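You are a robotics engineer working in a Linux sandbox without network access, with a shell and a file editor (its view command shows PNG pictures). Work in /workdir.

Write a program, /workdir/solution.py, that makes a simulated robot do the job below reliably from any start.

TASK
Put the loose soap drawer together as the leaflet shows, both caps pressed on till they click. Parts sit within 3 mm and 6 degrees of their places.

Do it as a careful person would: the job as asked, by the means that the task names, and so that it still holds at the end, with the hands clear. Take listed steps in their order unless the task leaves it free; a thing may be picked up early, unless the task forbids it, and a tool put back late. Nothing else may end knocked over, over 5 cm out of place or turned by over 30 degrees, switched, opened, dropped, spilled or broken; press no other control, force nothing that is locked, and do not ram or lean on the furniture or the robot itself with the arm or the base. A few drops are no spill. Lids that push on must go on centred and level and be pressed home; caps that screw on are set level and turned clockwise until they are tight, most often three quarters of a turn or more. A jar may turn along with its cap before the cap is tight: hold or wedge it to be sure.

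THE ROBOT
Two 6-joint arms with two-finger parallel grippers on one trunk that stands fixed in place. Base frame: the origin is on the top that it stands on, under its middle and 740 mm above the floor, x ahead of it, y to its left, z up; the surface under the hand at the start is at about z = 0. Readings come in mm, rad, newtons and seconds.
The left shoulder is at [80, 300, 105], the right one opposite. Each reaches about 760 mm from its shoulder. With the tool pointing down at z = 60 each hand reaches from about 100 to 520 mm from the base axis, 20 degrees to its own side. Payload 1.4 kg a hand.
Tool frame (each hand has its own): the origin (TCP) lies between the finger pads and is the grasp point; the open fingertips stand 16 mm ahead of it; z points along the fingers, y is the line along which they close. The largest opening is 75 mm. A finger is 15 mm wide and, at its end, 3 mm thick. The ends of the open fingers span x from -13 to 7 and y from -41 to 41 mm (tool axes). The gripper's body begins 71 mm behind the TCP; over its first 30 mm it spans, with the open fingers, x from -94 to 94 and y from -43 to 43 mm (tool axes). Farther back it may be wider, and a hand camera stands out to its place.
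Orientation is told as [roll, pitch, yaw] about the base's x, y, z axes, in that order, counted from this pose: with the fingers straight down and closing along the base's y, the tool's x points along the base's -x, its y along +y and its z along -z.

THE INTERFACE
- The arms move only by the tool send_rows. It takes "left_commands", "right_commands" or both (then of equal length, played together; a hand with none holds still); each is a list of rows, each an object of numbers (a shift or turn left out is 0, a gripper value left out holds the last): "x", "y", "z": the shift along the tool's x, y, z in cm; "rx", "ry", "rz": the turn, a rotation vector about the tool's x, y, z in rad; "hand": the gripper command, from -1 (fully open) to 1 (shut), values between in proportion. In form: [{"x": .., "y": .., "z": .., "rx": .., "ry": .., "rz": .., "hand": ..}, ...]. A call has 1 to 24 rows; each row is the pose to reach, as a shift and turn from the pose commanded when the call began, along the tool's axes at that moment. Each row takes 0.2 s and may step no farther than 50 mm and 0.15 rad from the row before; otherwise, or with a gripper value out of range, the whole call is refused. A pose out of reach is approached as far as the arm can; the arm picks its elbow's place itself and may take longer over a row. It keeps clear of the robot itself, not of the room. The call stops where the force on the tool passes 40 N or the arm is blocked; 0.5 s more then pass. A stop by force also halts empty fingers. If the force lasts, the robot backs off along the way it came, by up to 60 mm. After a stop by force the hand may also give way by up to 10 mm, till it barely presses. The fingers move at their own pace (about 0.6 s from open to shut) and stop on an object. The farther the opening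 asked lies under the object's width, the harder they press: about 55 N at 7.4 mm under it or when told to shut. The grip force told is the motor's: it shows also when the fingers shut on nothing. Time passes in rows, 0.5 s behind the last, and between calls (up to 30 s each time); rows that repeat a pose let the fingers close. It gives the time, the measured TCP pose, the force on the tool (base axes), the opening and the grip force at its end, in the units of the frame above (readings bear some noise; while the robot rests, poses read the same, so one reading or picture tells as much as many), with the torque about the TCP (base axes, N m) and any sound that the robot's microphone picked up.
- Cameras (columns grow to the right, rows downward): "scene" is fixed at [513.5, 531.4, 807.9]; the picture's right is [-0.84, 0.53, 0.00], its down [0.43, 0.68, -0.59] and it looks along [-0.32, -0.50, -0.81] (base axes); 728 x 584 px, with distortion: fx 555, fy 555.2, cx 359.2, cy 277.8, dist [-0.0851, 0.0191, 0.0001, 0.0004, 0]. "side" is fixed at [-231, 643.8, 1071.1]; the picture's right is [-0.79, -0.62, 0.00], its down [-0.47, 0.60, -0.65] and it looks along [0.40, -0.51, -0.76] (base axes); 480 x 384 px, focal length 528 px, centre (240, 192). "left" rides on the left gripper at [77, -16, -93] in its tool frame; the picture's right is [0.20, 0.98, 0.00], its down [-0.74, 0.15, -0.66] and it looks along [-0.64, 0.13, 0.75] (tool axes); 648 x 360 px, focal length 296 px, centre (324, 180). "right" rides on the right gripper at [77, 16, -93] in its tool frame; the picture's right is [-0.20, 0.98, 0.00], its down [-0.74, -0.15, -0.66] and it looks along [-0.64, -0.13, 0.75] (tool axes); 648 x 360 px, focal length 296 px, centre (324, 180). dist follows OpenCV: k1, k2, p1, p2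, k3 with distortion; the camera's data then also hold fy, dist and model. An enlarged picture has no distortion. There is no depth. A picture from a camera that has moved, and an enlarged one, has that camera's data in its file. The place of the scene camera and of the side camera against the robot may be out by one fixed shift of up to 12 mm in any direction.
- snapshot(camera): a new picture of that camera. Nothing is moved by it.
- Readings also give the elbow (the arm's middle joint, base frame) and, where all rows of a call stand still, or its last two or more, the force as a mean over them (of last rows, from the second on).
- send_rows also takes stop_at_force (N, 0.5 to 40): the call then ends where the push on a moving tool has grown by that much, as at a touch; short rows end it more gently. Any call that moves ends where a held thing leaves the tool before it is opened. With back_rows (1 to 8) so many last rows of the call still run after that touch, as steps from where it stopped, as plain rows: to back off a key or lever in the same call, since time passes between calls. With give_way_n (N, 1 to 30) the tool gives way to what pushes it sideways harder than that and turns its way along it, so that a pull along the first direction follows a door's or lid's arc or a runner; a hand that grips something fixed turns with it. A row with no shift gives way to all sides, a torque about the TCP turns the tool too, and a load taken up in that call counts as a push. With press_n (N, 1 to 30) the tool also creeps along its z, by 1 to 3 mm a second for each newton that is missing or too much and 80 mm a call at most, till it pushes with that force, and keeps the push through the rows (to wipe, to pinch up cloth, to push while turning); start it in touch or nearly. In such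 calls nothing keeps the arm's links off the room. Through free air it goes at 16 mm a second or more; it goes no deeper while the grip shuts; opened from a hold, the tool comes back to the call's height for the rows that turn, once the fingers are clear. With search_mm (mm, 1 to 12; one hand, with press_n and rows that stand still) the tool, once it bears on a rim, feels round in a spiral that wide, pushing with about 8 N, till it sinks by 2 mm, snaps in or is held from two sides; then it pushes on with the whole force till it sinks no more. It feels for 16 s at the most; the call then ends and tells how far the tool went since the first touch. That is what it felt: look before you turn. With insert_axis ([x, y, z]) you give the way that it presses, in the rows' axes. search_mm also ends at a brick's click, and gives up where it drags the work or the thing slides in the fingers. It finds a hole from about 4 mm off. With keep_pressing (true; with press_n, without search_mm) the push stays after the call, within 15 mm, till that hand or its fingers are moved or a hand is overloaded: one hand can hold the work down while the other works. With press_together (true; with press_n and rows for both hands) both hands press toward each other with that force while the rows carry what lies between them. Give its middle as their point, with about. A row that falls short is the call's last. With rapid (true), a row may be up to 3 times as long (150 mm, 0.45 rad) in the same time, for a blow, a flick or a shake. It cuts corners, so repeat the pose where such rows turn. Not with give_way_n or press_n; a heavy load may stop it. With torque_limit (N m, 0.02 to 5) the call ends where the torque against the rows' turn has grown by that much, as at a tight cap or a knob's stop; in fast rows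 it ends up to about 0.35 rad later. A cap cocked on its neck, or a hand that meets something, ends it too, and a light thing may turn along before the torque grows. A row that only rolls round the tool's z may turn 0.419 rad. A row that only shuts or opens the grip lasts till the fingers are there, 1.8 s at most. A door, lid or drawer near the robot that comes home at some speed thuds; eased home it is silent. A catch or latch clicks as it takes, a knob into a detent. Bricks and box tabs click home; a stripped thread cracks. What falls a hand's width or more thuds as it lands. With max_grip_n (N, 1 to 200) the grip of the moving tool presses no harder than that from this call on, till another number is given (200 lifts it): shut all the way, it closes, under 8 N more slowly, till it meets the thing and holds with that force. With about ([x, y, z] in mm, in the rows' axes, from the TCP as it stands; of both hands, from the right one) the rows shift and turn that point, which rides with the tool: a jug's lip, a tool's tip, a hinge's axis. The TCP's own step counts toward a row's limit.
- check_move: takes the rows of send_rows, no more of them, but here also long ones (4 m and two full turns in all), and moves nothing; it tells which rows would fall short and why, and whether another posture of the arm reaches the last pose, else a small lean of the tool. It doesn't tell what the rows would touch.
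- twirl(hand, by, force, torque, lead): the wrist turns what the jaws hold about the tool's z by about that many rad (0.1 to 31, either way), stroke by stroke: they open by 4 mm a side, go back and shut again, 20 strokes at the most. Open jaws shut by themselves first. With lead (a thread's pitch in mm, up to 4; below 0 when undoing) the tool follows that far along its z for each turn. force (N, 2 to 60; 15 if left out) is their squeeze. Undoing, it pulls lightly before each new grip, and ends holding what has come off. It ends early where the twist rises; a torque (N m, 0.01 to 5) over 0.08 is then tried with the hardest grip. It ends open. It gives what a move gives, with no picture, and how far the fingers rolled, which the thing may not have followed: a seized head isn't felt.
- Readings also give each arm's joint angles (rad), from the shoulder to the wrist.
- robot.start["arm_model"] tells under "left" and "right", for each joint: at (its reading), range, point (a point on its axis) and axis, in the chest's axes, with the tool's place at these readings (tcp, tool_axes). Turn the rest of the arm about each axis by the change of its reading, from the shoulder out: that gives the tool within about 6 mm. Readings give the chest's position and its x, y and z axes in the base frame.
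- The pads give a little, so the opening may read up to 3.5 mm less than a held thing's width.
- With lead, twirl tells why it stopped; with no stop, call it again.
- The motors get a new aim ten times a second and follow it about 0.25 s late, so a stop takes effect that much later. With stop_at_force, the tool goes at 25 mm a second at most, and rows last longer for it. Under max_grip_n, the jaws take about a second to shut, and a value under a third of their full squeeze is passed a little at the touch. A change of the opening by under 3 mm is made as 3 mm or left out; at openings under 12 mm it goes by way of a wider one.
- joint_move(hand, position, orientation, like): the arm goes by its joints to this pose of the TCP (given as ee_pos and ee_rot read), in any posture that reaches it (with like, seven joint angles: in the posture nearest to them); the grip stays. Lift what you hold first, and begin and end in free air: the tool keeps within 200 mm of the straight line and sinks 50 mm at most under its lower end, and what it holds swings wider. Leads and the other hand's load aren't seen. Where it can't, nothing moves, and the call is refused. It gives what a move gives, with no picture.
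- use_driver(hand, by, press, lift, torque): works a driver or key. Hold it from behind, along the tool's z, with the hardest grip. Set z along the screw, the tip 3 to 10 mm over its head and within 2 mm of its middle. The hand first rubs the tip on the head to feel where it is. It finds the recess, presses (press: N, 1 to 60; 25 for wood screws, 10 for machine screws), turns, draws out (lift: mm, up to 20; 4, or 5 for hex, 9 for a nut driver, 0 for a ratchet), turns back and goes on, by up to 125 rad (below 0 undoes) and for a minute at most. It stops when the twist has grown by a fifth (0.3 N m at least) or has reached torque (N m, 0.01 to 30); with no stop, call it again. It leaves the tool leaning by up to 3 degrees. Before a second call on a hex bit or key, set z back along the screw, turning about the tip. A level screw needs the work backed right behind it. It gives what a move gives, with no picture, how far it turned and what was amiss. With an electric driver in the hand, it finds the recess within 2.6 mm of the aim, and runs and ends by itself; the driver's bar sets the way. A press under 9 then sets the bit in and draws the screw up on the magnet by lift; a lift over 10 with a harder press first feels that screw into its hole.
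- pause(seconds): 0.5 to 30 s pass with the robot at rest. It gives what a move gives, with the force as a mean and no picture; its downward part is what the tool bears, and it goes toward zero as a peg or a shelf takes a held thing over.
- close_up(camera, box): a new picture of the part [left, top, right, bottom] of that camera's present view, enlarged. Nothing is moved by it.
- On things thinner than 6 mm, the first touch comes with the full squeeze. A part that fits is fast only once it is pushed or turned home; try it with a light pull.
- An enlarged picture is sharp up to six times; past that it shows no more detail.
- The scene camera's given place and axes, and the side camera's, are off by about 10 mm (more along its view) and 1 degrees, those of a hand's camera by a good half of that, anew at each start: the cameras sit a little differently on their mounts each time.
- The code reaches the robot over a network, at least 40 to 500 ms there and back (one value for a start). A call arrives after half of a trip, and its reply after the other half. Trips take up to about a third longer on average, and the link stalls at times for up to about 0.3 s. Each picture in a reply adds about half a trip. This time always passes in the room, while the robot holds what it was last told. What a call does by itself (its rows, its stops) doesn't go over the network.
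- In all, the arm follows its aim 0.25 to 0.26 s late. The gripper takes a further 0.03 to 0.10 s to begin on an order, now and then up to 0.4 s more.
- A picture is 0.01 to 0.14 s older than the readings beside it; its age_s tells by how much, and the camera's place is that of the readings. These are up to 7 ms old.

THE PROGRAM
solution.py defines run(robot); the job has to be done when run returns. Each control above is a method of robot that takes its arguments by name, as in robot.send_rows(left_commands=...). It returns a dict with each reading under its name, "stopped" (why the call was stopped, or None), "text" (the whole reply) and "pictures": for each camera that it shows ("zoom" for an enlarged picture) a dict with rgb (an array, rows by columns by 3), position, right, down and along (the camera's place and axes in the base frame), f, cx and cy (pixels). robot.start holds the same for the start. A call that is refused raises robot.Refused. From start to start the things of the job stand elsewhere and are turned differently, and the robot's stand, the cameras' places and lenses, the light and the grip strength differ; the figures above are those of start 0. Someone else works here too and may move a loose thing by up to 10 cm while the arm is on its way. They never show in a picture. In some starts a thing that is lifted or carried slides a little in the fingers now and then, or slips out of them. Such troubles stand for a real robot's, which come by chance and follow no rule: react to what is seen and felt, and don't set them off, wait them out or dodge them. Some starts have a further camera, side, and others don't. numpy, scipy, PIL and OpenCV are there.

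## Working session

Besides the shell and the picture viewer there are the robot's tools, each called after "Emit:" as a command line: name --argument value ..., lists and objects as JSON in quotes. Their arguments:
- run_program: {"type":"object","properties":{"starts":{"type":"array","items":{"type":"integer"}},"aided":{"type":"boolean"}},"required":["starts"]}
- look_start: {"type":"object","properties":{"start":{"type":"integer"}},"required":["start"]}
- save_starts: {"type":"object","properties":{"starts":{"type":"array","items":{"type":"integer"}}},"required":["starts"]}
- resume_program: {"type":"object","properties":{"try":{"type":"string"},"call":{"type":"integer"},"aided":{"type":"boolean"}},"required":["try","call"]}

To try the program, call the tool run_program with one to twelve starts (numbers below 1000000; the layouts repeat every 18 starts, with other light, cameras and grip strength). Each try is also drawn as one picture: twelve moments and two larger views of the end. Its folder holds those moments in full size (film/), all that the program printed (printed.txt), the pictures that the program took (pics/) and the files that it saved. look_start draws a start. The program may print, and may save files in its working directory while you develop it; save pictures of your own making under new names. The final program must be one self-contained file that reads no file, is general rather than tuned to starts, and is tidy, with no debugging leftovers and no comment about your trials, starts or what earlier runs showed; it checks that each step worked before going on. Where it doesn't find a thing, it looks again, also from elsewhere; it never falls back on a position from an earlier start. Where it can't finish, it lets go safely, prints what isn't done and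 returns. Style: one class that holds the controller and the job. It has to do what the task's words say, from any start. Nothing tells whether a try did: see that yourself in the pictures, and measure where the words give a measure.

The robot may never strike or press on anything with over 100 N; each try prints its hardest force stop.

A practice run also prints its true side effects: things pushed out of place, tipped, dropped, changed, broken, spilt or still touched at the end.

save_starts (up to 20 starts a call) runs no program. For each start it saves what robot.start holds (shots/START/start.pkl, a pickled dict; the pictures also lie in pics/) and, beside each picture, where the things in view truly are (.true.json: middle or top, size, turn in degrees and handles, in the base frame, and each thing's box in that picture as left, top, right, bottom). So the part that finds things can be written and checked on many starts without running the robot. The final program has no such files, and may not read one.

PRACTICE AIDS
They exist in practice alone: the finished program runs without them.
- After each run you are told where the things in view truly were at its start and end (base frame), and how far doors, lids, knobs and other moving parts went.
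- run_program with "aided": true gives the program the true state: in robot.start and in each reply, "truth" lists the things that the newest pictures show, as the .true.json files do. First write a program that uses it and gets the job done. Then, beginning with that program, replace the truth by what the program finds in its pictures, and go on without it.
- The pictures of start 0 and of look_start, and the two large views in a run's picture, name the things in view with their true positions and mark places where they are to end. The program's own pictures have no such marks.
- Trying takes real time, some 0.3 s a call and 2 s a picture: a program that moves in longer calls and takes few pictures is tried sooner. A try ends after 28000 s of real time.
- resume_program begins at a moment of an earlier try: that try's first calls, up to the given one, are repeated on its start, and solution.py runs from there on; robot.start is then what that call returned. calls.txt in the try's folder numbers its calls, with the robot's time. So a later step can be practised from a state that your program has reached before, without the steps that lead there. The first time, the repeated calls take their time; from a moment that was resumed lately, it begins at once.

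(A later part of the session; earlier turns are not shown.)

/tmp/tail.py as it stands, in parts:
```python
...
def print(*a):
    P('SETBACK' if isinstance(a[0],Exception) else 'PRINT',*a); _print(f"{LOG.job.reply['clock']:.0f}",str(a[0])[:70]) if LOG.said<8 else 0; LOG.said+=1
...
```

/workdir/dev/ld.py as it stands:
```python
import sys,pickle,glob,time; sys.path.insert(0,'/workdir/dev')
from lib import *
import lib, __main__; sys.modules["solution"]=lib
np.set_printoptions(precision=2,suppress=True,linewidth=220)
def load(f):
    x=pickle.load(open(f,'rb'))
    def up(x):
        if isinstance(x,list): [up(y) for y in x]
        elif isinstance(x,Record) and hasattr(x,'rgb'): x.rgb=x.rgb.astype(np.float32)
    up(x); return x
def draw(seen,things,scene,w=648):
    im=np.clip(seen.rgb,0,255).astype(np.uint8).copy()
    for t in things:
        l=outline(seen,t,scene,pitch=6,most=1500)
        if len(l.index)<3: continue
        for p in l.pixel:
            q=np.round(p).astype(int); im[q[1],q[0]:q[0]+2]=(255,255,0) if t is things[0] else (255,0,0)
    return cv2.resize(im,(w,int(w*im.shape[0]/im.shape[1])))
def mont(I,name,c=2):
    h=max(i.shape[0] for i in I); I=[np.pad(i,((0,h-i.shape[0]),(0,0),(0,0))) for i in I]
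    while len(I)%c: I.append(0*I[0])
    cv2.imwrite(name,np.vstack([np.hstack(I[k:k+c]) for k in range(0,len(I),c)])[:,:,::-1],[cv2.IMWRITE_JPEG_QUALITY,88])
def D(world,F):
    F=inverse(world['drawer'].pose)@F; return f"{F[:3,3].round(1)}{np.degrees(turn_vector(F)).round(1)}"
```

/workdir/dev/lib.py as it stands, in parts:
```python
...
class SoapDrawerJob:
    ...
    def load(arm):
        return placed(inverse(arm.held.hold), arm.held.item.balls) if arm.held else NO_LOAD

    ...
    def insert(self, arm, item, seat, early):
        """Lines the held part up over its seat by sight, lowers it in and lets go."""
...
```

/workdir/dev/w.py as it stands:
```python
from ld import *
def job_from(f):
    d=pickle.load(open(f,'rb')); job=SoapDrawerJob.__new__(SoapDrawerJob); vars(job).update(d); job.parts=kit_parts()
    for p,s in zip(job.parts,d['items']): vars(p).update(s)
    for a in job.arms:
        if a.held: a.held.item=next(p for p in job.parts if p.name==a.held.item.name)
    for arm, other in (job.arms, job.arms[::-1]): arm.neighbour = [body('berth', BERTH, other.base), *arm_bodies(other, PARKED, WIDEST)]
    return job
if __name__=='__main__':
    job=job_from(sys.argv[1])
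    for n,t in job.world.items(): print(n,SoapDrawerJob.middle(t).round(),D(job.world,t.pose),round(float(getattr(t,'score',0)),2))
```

View /workdir/runs/023_start189/film.png

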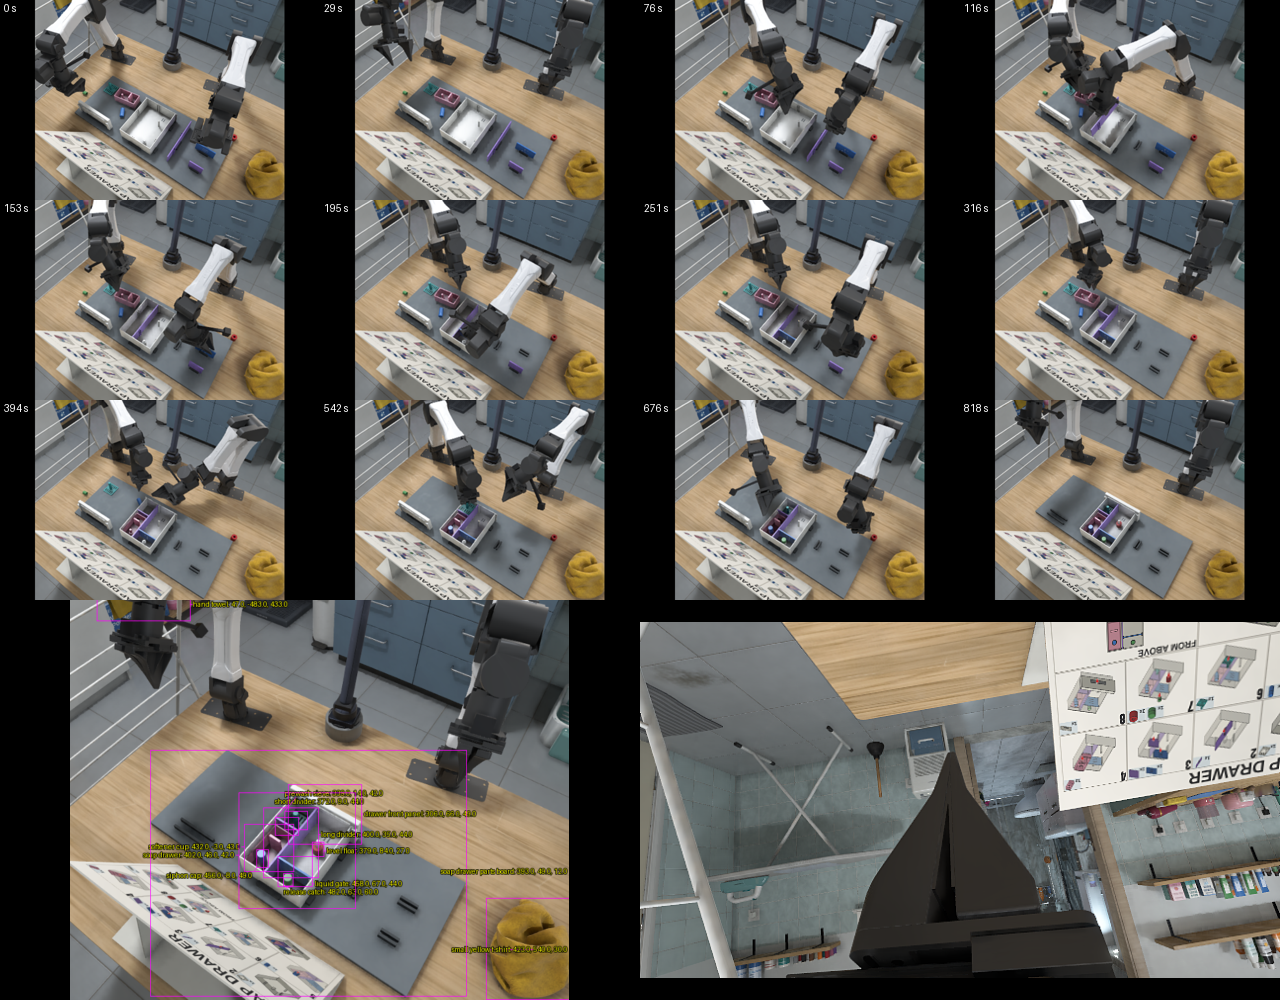

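```bash
cd /workdir && grep -E "inspected|SITS" runs/023_start189/log.txt | cut -c1-120; grep glance runs/023_start189/log.txt | awk '{printf "%s %s%s%s%s%s%s; ", $1,$3,$5,$6,$7,$8,$9}'; echo; awk -F'#' '{split($2,a," "); if (a[1]>=84 && a[1]<=118) print}' runs/023_start189/log.txt | cut -c1-190
```

```text
  77.4#28  inspected long divider [ -9.9 145.    0.1][ 0.1 -0.  -0.1] 0.92 77.0
 127.1#64  SITS long divider [ -0.1 -12.2   4.3][-0.   0.   0.1]
 137.5#70  inspected liquid gate [-30.2 250.1   0.1][ 0.   0.1 -0.1] 0.95 33.0
 211.2#120  SITS liquid gate [50.2 31.1  4.3][-0.   0.  -0.1]
 222.8#127  inspected short divider [ 50.  250.4   0.2][0.1 0.  0.2] 0.87 17.0
 244.4#139  inspected short divider [ 50.1 250.1  -0. ][ 0.  -0.1 -0. ] 0.94 19.0
 298.1#173  SITS short divider [-22.3 -42.9   4.2][-0.   0.  -0.1]
 306.7#179  inspected softener cup [ -62.6 -165.9   -0.2][  0.2  -0.2 -82.5] 0.91 90.0
 355.4#213  SITS softener cup [ 38.7 -44.9   4.2][-0.   0.1  0.1]
 393.5#234  inspected siphon cap [ -93.3 -124.3    9.1][ 32.  108.8 108.6] 0.9 22.0
 493.3#287  inspected prewash sieve [ -70.3 -274.9   -0.6][ 0.4 -0.   0.1] 0.86 105.0
 548.8#323  SITS prewash sieve [-56.2 -44.    3.9][-0.  -0.   0.1]
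 580.7#339  inspected release catch [  15.7 -359.7   -3.8][ 64.   67.7 -68.5] 0.68 6.0
 681.0#394  inspected level float [-161.3  326.2  -11.7][ -0.2   0.  110.2] 0.96 inf
 731.5#425  SITS level float [-30.   31.9   4. ][0. 0. 0.]
 740.9#431  inspected front panel [ 121.3 -223.6    2.5][ -2.5 -19.   -1.9] 0.82 24.0
 789.9#463  SITS front panel [-94.9   0.6   1.7][-0.2 -0.3 -0.2]
69.5#23 l[0.3-0.70.9]; 77.4#27 r[-0.7-0.3-0.1]; 88.9#32 l[-0.2-0.90.7]; 104.0#42 l[-0.9-0.40.3]; 109.6#44 r[-0.20.20.1]; 132.1#66 l[0.1-0.60.1]; 137.5#69 l[-0.3-0.5-0.1]; 148.6#73 l[0.3-0.60.2]; 167.9#83 l[-0.30.-0.4]; 172.0#85 r[-0.50.10.1]; 215.6#122 l[-0.3-1.4-0.1]; 222.8#126 l[-0.4-0.4-0.]; 230.3#130 l[-0.80.10.2]; 238.1#135 l[-0.40.2-0.1]; 244.4#138 l[-0.3-1.70.2]; 252.7#142 l[-0.7-1.10.]; 277.7#155 l[0.51.40.1]; 282.0#157 r[0.5-0.5-0.1]; 301.6#175 r[-0.30.9-0.1]; 306.7#178 r[-0.50.10.2]; 316.5#182 r[-1.20.80.1]; 333.3#192 r[-1.11.60.]; 337.6#194 l[0.81.40.5]; 359.6#215 r[-0.21.2-0.]; 365.0#218 r[0.-0.4-0.2]; 379.6#226 r[-0.20.20.6]; 382.5#228 r[-0.30.90.1]; 387.7#230 r[0.5-0.1-0.5]; 393.5#233 l[0.70.4-0.1]; 408.9#238 l[-1.5-0.30.2]; 457.5#262 r[0.4-0.20.]; 462.6#264 l[0.81.0.6]; 487.3#283 r[0.2-0.5-0.8]; 493.3#286 r[1.11.40.4]; 498.7#289 r[0.20.2-0.5]; 521.1#302 r[-1.60.60.1]; 528.1#305 l[0.0.80.3]; 553.7#325 r[0.41.2-0.2]; 559.4#328 r[-0.20.90.4]; 569.6#332 r[-0.-0.-0.]; 574.1#335 r[0.-0.0.]; 580.7#338 r[-0.10.7-0.1]; 588.1#341 r[0.40.60.2]; 646.8#369 l[-1.4-1.40.]; 654.2#372 r[0.5-0.50.]; 675.7#390 l[0.5-1.30.4]; 681.0#393 l[0.1-1.10.4]; 686.4#396 l[0.1-0.10.5]; 707.6#407 l[-0.10.8-0.]; 715.3#410 r[0.2-0.60.5]; 736.3#427 r[-0.30.20.4]; 740.9#430 l[-0.9-0.5-0.]; 747.2#433 r[-0.41.20.1]; 766.5#443 r[0.70.4-0.1]; 772.2#445 l[1.40.10.1]; 799.6#466 l[1.30.10.5]; 804.3#469 r[1.12.5-0.8]; 
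 172.0#85   glance r 0.90/452 [-0.5  0.1  0.1]
 172.0#88   m10 ri le ri  0.72/373 moved 0.4 [49.4 33.4 69.7][ -0.3  -0.2 179.8] [0.84, 0.92, 0.84]
 174.5#89   glide l [-2.3  1.   0.8] [-0.1  0.3  0. ] F [0.5 0.1 0. ] [52.7 30.6 66.2][ -0.4  -0.2 180. ] {'stop_at_force': 10} 
 174.5#92   m11 ri le ri  0.73/372 moved 2.3 [52.9 32.6 65.3][   0.     0.1 -179.8] [0.84, 0.89, 0.84]
 174.5#92   lower
 176.9#93    glide l [0.3 0.7 2.4] [-0.1 -0.4 -0. ] F [ 2.4 -0.8 -0.1] [49.4 30.3 60.1][  -0.7    0.  -180. ] {'stop_at_force': 8} 
 178.3#94    glide l [0.1 0.4 1.8] [-0.1 -0.2  0.1] F [ 0.  -0.4 -0.2] [49.8 30.7 60.7][  0.4  -0.  179.9] {'stop_at_force': 8} 
 180.1#95    glide l [ 1.2 -0.7 -0. ] [-0.1 -0.2 -0. ] F [2.3 0.7 0.5] [48.4 31.5 55. ][  -0.4    0.  -180. ] {'touching': True, 'stop_at_force': 8} 
 181.5#96    glide l [ 1.6 -0.   1.6] [-0.1 -0.2  0.1] F [2.  0.3 0.7] [48.2 30.7 53.2][  0.4  -0.  179.9] {'stop_at_force': 8} 
 182.9#97    glide l [ 0.5  0.1 -1.4] [-0.2 -0.3  0.1] F [ 0.3 -0.8 -0.5] [49.3 30.9 56.2][  0.5  -0.2 179.9] {'stop_at_force': 8} 
 185.1#98    glide l [-0.1 -0.2  0.7] [-0.1  0.  -0.1] F [1.3 0.2 0.1] [50.1 31.3 46.6][   0.     0.1 -179.9] {'touching': True, 'stop_at_force': 8} 
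 188.1#99    glide l [ 0.3  0.2 -8. ] [ 0.5 -0.1 -0. ] F [-0.7  0.6 -0.6] [49.8 30.3 11.7][   0.1   -0.8 -180. ] {'touching': True, 'stop_at_force': 8} stopped in row 12 (left hand): the for
 189.5#100    glide l [-0.2 -0.3  1.2] [-0.2  0.  -0. ] F [-0.1  1.1 -1.2] [49.9 30.8 14.6][   0.    -0.5 -180. ]  
 189.5#101    m12 ri  0.87/64 moved 1.8 [50.3 30.6 16.2][   0.5   -0.2 -179.8] [0.86]
 191.8#102    glide l [ 0.5  0.2 -7.5] [ 0.7  0.1 -0. ] F [-0.6  3.9  6.3] [49.8 30.1 11.2][   0.4   -1.  -180. ] {'touching': True, 'stop_at_force': 10} 
 193.2#103    glide l [ 0.  -0.1  0.8] [-0.2  0.1  0. ] F [-0.8  1.2 -0.4] [49.8 30.4 14.5][ -0.5   0.7 180. ]  
 193.2#104    m13 ri  0.85/58 moved 0.7 [50.  30.4 15.2][   0.8   -0.7 -180. ] [0.85]
 195.2#105    glide l [-0.2 -0.2 -9.3] [ 1.1  0.  -0. ] F [0.6 1.2 3.8] [50.3 30.3 12.9][   0.3   -1.6 -180. ] {'touching': True, 'stop_at_force': 12} stopped in row 5 (left hand): the force
 196.7#106    glide l [0.4 0.  2.2] [ 0.  0. -0.] F [ 0.5  0.  -1.5] [49.9 30.2 14.7][   0.3   -1.7 -180. ]  
 196.7#107    m14 ri  0.88/55 moved 0.3 [50.  30.1 14.5][   0.7   -1.7 -180. ] [0.86]
 198.9#108    glide l [ 0.7  0.7 -7.9] [0.8 0.1 0. ] F [0.9 5.  8.3] [49.7 29.5 11.6][ -0.4   1.2 180. ] {'touching': True, 'stop_at_force': 14} 
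 200.3#109    glide l [-0.5 -0.5  0.9] [-0.4  0.2 -0.2] F [-0.6  0.2 -0.3] [50.  30.4 14.8][   0.5   -0.6 -179.8]  
 200.3#110    m15 ri  0.89/55 moved 0.4 [50.1 30.3 14.5][   0.7   -0.7 -179.9] [0.85]
 202.4#111    glide l [ 0.6  0.4 -7.7] [0.9 0.3 0. ] F [-0.4  4.   7.9] [49.9 29.7 11.3][ -0.7   1.2 180. ] {'touching': True, 'stop_at_force': 16} 
 203.8#112    glide l [ 0.1 -0.   1.6] [-0.6  0.2  0. ] F [ 0.8  0.1 -0.6] [49.9 30.3 14. ][ -0.9   0.3 179.9]  
 203.8#113    m16 ri  0.90/54 moved 0.5 [50.1 30.3 14.5][ -1.    0.3 180. ] [0.86]
 205.9#114    glide l [ 0.5 -0.1 -7.8] [ 1.1  0.1 -0.1] F [-0.4  3.5  8.2] [49.7 30.  11.4][   0.5   -1.7 -179.9] {'touching': True, 'stop_at_force': 18} 
 207.3#115    glide l [-0.5 -0.3  1.6] [-0.3 -0.1  0.1] F [2.3 0.1 0.1] [50.  30.6 13.9][   0.2   -1.2 -180. ]  
 207.3#116    m17 ri  0.90/53 moved 0.5 [50.1 30.2 13.8][   0.1   -1.3 -180. ] [0.86]
 207.3#116   let_go
 211.2#118    glide l [ 0.1 -0.9  1.3] [-0.1 -0.4 -0. ] F [-1.7  0.3 -0.9]   
```

```bash
cd /workdir && python - <<'E'
import cv2,numpy as np,glob
F=sorted(glob.glob('runs/023_start189/film/*.png'))
I=[cv2.resize(cv2.imread(f)[60:330,130:430],None,fx=1.5,fy=1.5) for f in [F[0]]+F[6:11]]
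cv2.imwrite('v/a.jpg',np.vstack([np.hstack(I[:3]),np.hstack(I[3:])]))
E
awk -F'#' '{split($2,a," "); if (a[1]>=425 && a[1]<=446) print}' runs/023_start189/log.txt | cut -c1-190; grep -E " way | take " runs/023_start189/log.txt
```

```text
 731.5#425   m65 le si  0.87/150 moved 0.3 [-29.9  32.1   3.9][  0.3  -0.3 120. ] [0.8, 0.84]
 731.5#425   misfit level float [-0.1  0.1  0.4]
 731.5#425  SITS level float [-30.   31.9   4. ][0. 0. 0.]
 736.3#427   glance r 0.83/105 [-0.3  0.2  0.4]
 740.9#430   glance l 0.72/659 [-0.9 -0.5 -0. ]
 740.9#431   i66 front panel 0.82/260 lead 24
 740.9#431  inspected front panel [ 121.3 -223.6    2.5][ -2.5 -19.   -1.9] 0.82 24.0
 740.9#431  way front panel right insert 2.5 0.0
 740.9#431  take right front panel [-6. -3. 71.] [ 0.    0.34 -0.94] 16.8 
 747.2#433   glance r 0.84/365 [-0.4  1.2  0.1]
 747.2#434   m67 ri ri  0.73/273 moved 6.3 [ 118.2 -223.2    0.2][ -0.4 -17.8  -0.2] [0.8, 0.8]
 750.7#435   glide r [ 0.  -0.  -1.3] [ 0.2 -0.2  0.2] F [-0.1  0.   0.8]  {'stop_at_force': 10} 
 750.7#436   m68 ri  0.79/179 moved 1.0 [ 117.9 -223.     0.2][ -0.  -17.3  -0. ] [0.76]
 752.4#437   glide r [ 0.2 -0.6 -0.6] [0.1 0.3 0.3] F [0.6 0.8 1.6]   
 754.2#438   glide r [0.5 0.1 0.7] [-0.2  0.1 -0.1] F [ 0.2 -0.4 -0.5]  {'stop_at_force': 10} 
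 755.6#439  got 19.1
 758.1#440  glide r [-0.7 -1.4  1.4] [-0.2 -0.3 -0.2] F [-0.6 -0.3 -2.3] [ 112.1 -221.3   24.7][  0.2 -15.8  -0.3] {'pace': 5, 'stop_at_force': 25} 
 758.1#440  way front panel right insert 1.2 0.0
 758.1#440  insert
 766.5#443   glance r 0.80/522 [ 0.7  0.4 -0.1]
 772.2#445   glance l 0.84/357 [1.4 0.1 0.1]
  77.4#28  way long divider left insert 1.2 0.0
  77.4#28  take left long divider [-6.  0. 52.] [ 0.34  0.   -0.94] 4 
 100.5#40  way long divider left insert 0.7 0.0
 137.5#70  way liquid gate left insert 7.7 10.0
 137.5#70  take left liquid gate [ 0. 24. 54.] [ 0.    0.5  -0.87] 4 
 158.7#80  way liquid gate left insert 4.4 0.0
 222.8#127  way short divider left insert 3.5 0.0
 222.8#127  take left short divider [-0. -5. 52.] [ 0.    0.5  -0.87] 4 
 233.2#132 SETBACK the left hand has met something on its way to the short divider
 244.4#139  way short divider left insert 4.1 0.0
 244.4#139  take left short divider [-0. -3. 52.] [ 0.    0.34 -0.94] 4 
 265.6#151  way short divider left insert 2.3 0.0
 306.7#179  way softener cup right insert 2.2 0.0
 306.7#179  take right softener cup [-19.  -5.  53.] [ 0.    0.5  -0.87] 6.0 
 327.9#190  way softener cup right insert 1.1 0.0
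 393.5#234  way siphon cap left hand_over 4.6 
 393.5#234  take left siphon cap [ 0. 10. 10.] [-0. -1. -0.] 19 
 418.9#245  way siphon cap left hand_over 3.6 
 429.2#247   take right siphon cap [ 2. -4. 41.] [-0.25  0.43 -0.87] 19 
 453.1#260  way siphon cap right insert 1.2 0.0
 493.3#287  way prewash sieve right insert 1.2 0.0
 493.3#287  take right prewash sieve [-2. -2. 52.] [ 0.24  0.24 -0.94] 12.0 
 513.0#299  way prewash sieve right insert 0.7 0.0
 580.7#339  way release catch right hand_over 6.0 
 580.7#339  take right release catch [-10.   0.   3.] [ 0.98 -0.    0.17] 18 
 600.8#350  way release catch right hand_over 5.2 
 616.2#354   take left release catch [-0. -5. 26.] [ 0.    0.5  -0.87] 18 
 640.2#366  way release catch left insert 1.0 0.0
 681.0#394  way level float left insert 0.6 0.0
 681.0#394  take left level float [ 1.  2. 23.] [-0.09 -0.15 -0.98] 24.0 
 696.9#403  way level float left insert 0.4 0.0
 740.9#431  way front panel right insert 2.5 0.0
 740.9#431  take right front panel [-6. -3. 71.] [ 0.    0.34 -0.94] 16.8 
 758.1#440  way front panel right insert 1.2 0.0
```

View /workdir/v/a.jpg

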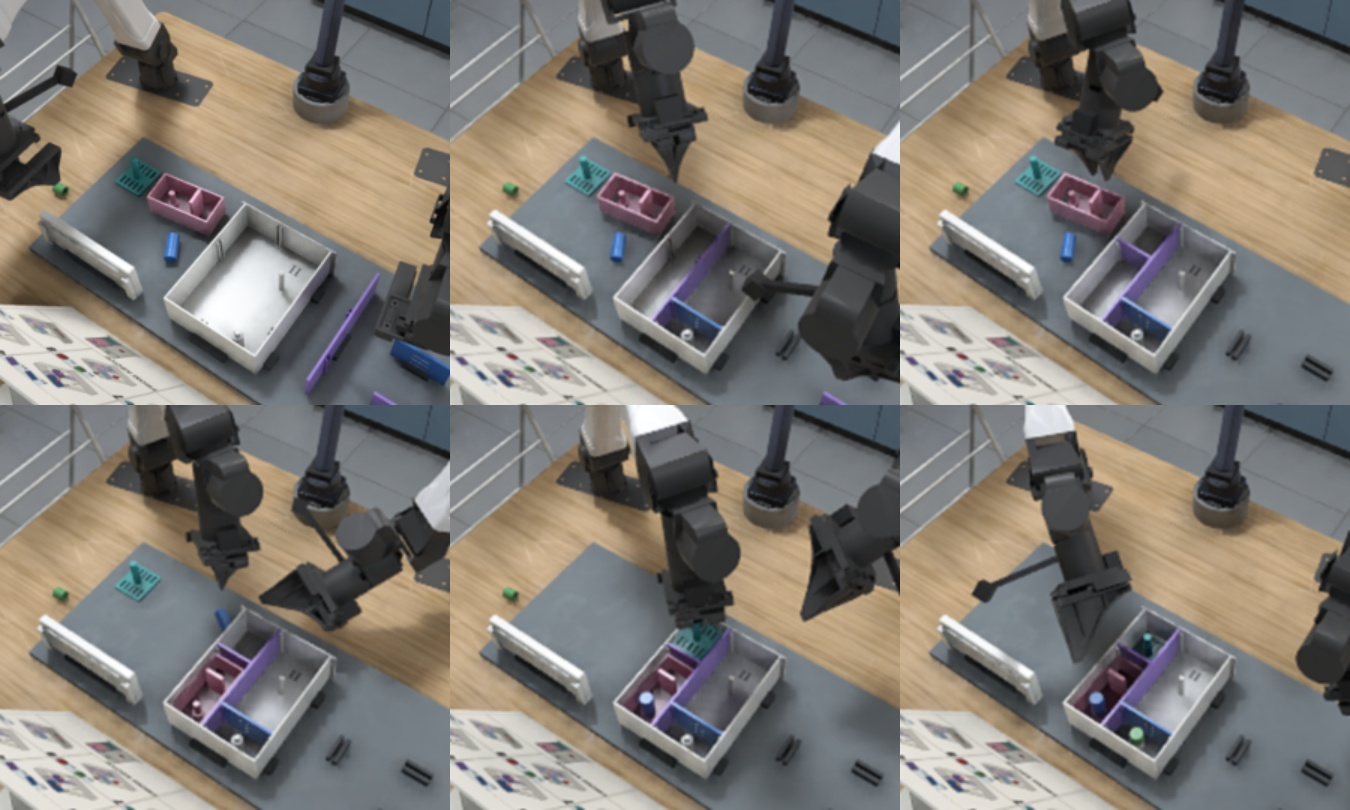

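```bash
cd /workdir && python - <<'E'
import cv2,numpy as np
I=[cv2.imread(f'runs/023_start189/m{k}.jpg') for k in (66,67)]
im=np.vstack(I); cv2.imwrite('v/a.jpg',im)
E
cd dev; python w.py ../runs/023_start189/ck425.pkl | grep panel
```

```text
front panel [ 473. -193.   50.] [ 130.6 -220.7    9.1][ -0.1 -28.9   0.3] 0.67
```

View /workdir/v/a.jpg

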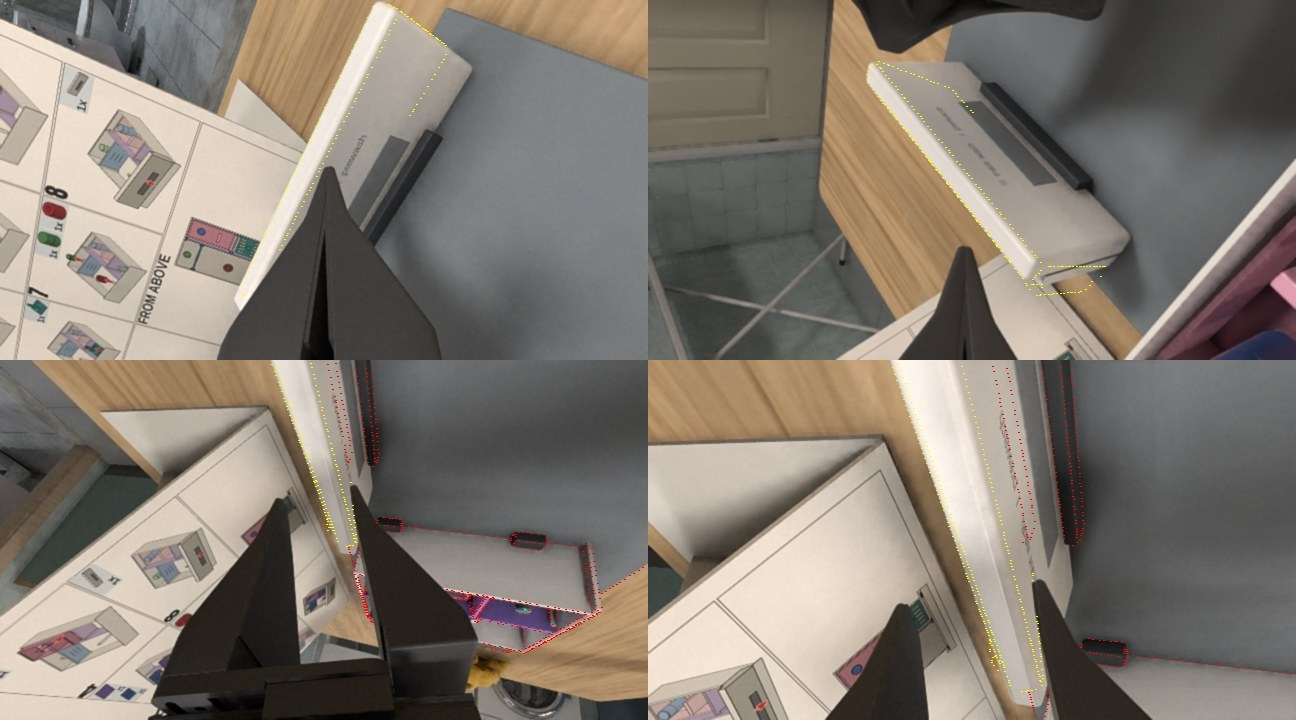

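```bash
cd /workdir/dev; cat > /tmp/a.py <<'E'
import sys; sys.path.insert(0,'/workdir/dev')
from w import *
rows=pickle.load(open('/tmp/col.pkl','rb'))
for st in dict.fromkeys(r[0] for r in rows):
  for cam in ('right','scene'):
    out=st+cam[0]
    for n in('board','front panel','table'):
        x=[r[4] for r in rows if r[0]==st and r[2]==n and r[1]==cam]
        if not x: continue
        x=np.vstack(x); w=(x[:,0]-x[:,2])/(x.max(1)+12)
        out+=f' {n[:5]} w{np.round(100*np.percentile(w,[10,50,90])).astype(int)} b{np.percentile(x.mean(1),[10,50,90]).astype(int)}'
    print(out)
E
python /tmp/a.py
```

```text
180r board w[-3 -1  2] b[ 60  82 105] front w[ 3  6 10] b[ 64 132 179] table w[10 37 40] b[ 89 116 145]
180s board w[-2 -1  1] b[ 89 112 120] front w[ 6 15 18] b[107 131 207] table w[ 6 38 47] b[ 80 130 152]
181r board w[-5 -2  2] b[ 68  92 125] front w[-2  7 15] b[150 183 231] table w[ 4 34 38] b[109 149 169]
181s board w[-3 -1  1] b[ 98 130 143] front w[ 7 30 63] b[129 140 221] table w[ 3 36 58] b[114 154 186]
182r board w[-14  -5  19] b[ 69 114 144] front w[-4 10 14] b[ 71 123 168] table w[13 33 39] b[100 155 179]
182s board w[-18  -1  23] b[ 71 124 155] front w[ 9 10 37] b[114 165 188] table w[ 5 35 40] b[101 162 192]
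183r board w[-5 -2  4] b[ 49  83 114] front w[3 6 9] b[ 92 157 189] table w[29 36 38] b[ 95 131 148]
183s board w[-2  0  1] b[ 75 112 120] front w[ 9 10 12] b[137 183 220] table w[ 7 37 42] b[ 98 140 164]
184r board w[-7 -5  2] b[ 53 104 130] front w[1 3 6] b[108 159 236] table w[10 34 38] b[ 96 142 166]
184s board w[-1  0  1] b[ 93 118 126] front w[ 6 10 12] b[ 92 157 232] table w[ 7 38 42] b[107 145 162]
185r board w[-3 -2  0] b[ 83 111 129] front w[-1  4  6] b[110 199 220] table w[31 37 40] b[101 140 163]
185s board w[-4 -2  2] b[ 65 115 139] front w[ 4 15 19] b[ 98 140 240] table w[17 34 39] b[110 156 191]
186r board w[-6 -5  2] b[ 70 122 153] front w[-1  5  6] b[108 199 253] table w[29 34 39] b[ 98 153 190]
186s board w[-4 -3  4] b[ 68 143 160] front w[ 7 19 23] b[ 97 139 254] table w[11 34 38] b[ 53 156 198]
188r board w[-5 -1 23] b[ 68 101 135] front w[-2  5 10] b[ 79 130 222] table w[ 6 34 39] b[102 141 175]
188s board w[-15  -1  21] b[ 77 101 123] front w[ 0  9 12] b[ 94 180 220] table w[ 1 36 40] b[ 71 126 154]
187r board w[-8 -5  3] b[ 59  92 122] front w[ 0  7 10] b[136 180 229] table w[11 34 43] b[ 72 129 163]
187s board w[-2  0  4] b[ 77 111 120] front w[ 8 10 17] b[124 218 230] table w[ 4 37 42] b[106 140 174]
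189r board w[-4 -2  2] b[ 67  99 121] front w[ 4  9 10] b[ 89 159 209] table w[33 37 40] b[100 142 157]
189s board w[-2 -1  1] b[ 73 109 124] front w[ 9 13 18] b[ 99 141 218] table w[ 6 38 42] b[106 144 166]
190r board w[-7 -3  2] b[ 67  97 113] front w[3 6 8] b[122 208 225] table w[30 35 39] b[ 85 123 149]
190s board w[-6 -2  4] b[ 62 101 123] front w[ 5 10 17] b[ 89 121 234] table w[30 36 40] b[101 142 183]
191r board w[-5 -2  2] b[ 58  82 105] front w[ 6 11 13] b[ 82 154 193] table w[10 37 40] b[ 78 119 142]
191s board w[-3  0  2] b[ 65  92 106] front w[11 14 17] b[122 156 189] table w[ 7 39 42] b[ 83 120 140]
192r board w[-4 -2  3] b[ 60  97 120] front w[ 6 11 12] b[ 87 160 216] table w[28 37 40] b[ 91 135 153]
192s board w[-4 -2  1] b[ 67  94 106] front w[ 6 17 23] b[ 98 122 180] table w[ 4 35 39] b[ 91 128 149]
193r board w[-7 -4  2] b[ 65  93 114] front w[ 4  9 12] b[ 81 148 189] table w[28 36 40] b[ 92 123 146]
193s board w[-4 -2  2] b[ 61 102 119] front w[ 8 17 21] b[ 73 103 185] table w[ 5 36 40] b[ 92 129 152]
194r board w[-2 -1  1] b[ 85 132 155] front w[-5  4  7] b[129 217 252] table w[32 36 39] b[121 161 187]
194s board w[-2 -1  2] b[ 81 122 143] front w[ 3 16 27] b[116 148 253] table w[24 36 39] b[118 161 189]
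195r board w[-2 -1  1] b[ 64  90 111] front w[ 4  9 10] b[ 68 143 202] table w[10 37 40] b[ 89 129 149]
195s board w[-2 -1  1] b[ 73 100 108] front w[ 4 14 19] b[ 27 104 169] table w[33 38 41] b[ 95 130 149]
196r board w[-2  0  1] b[ 72  88 101] front w[ 8 10 11] b[100 169 198] table w[31 39 42] b[ 82 109 133]
196s board w[-3 -1  2] b[ 78  95 114] front w[ 8 12 15] b[105 147 196] table w[10 37 44] b[ 72 113 173]
197r board w[-2 -1  2] b[ 67 106 137] front w[ 5  9 22] b[103 133 200] table w[26 37 40] b[103 148 173]
197s board w[-1  0  1] b[103 126 137] front w[-1 10 29] b[119 197 244] table w[ 4 36 60] b[ 96 149 182]
198r board w[-2 -1  1] b[ 55  82 105] front w[3 6 9] b[ 50 123 182] table w[25 38 41] b[ 75 110 130]
198s board w[-2  0  1] b[ 79 100 106] front w[ 7  9 10] b[139 182 214] table w[ 8 38 41] b[ 90 117 138]
```

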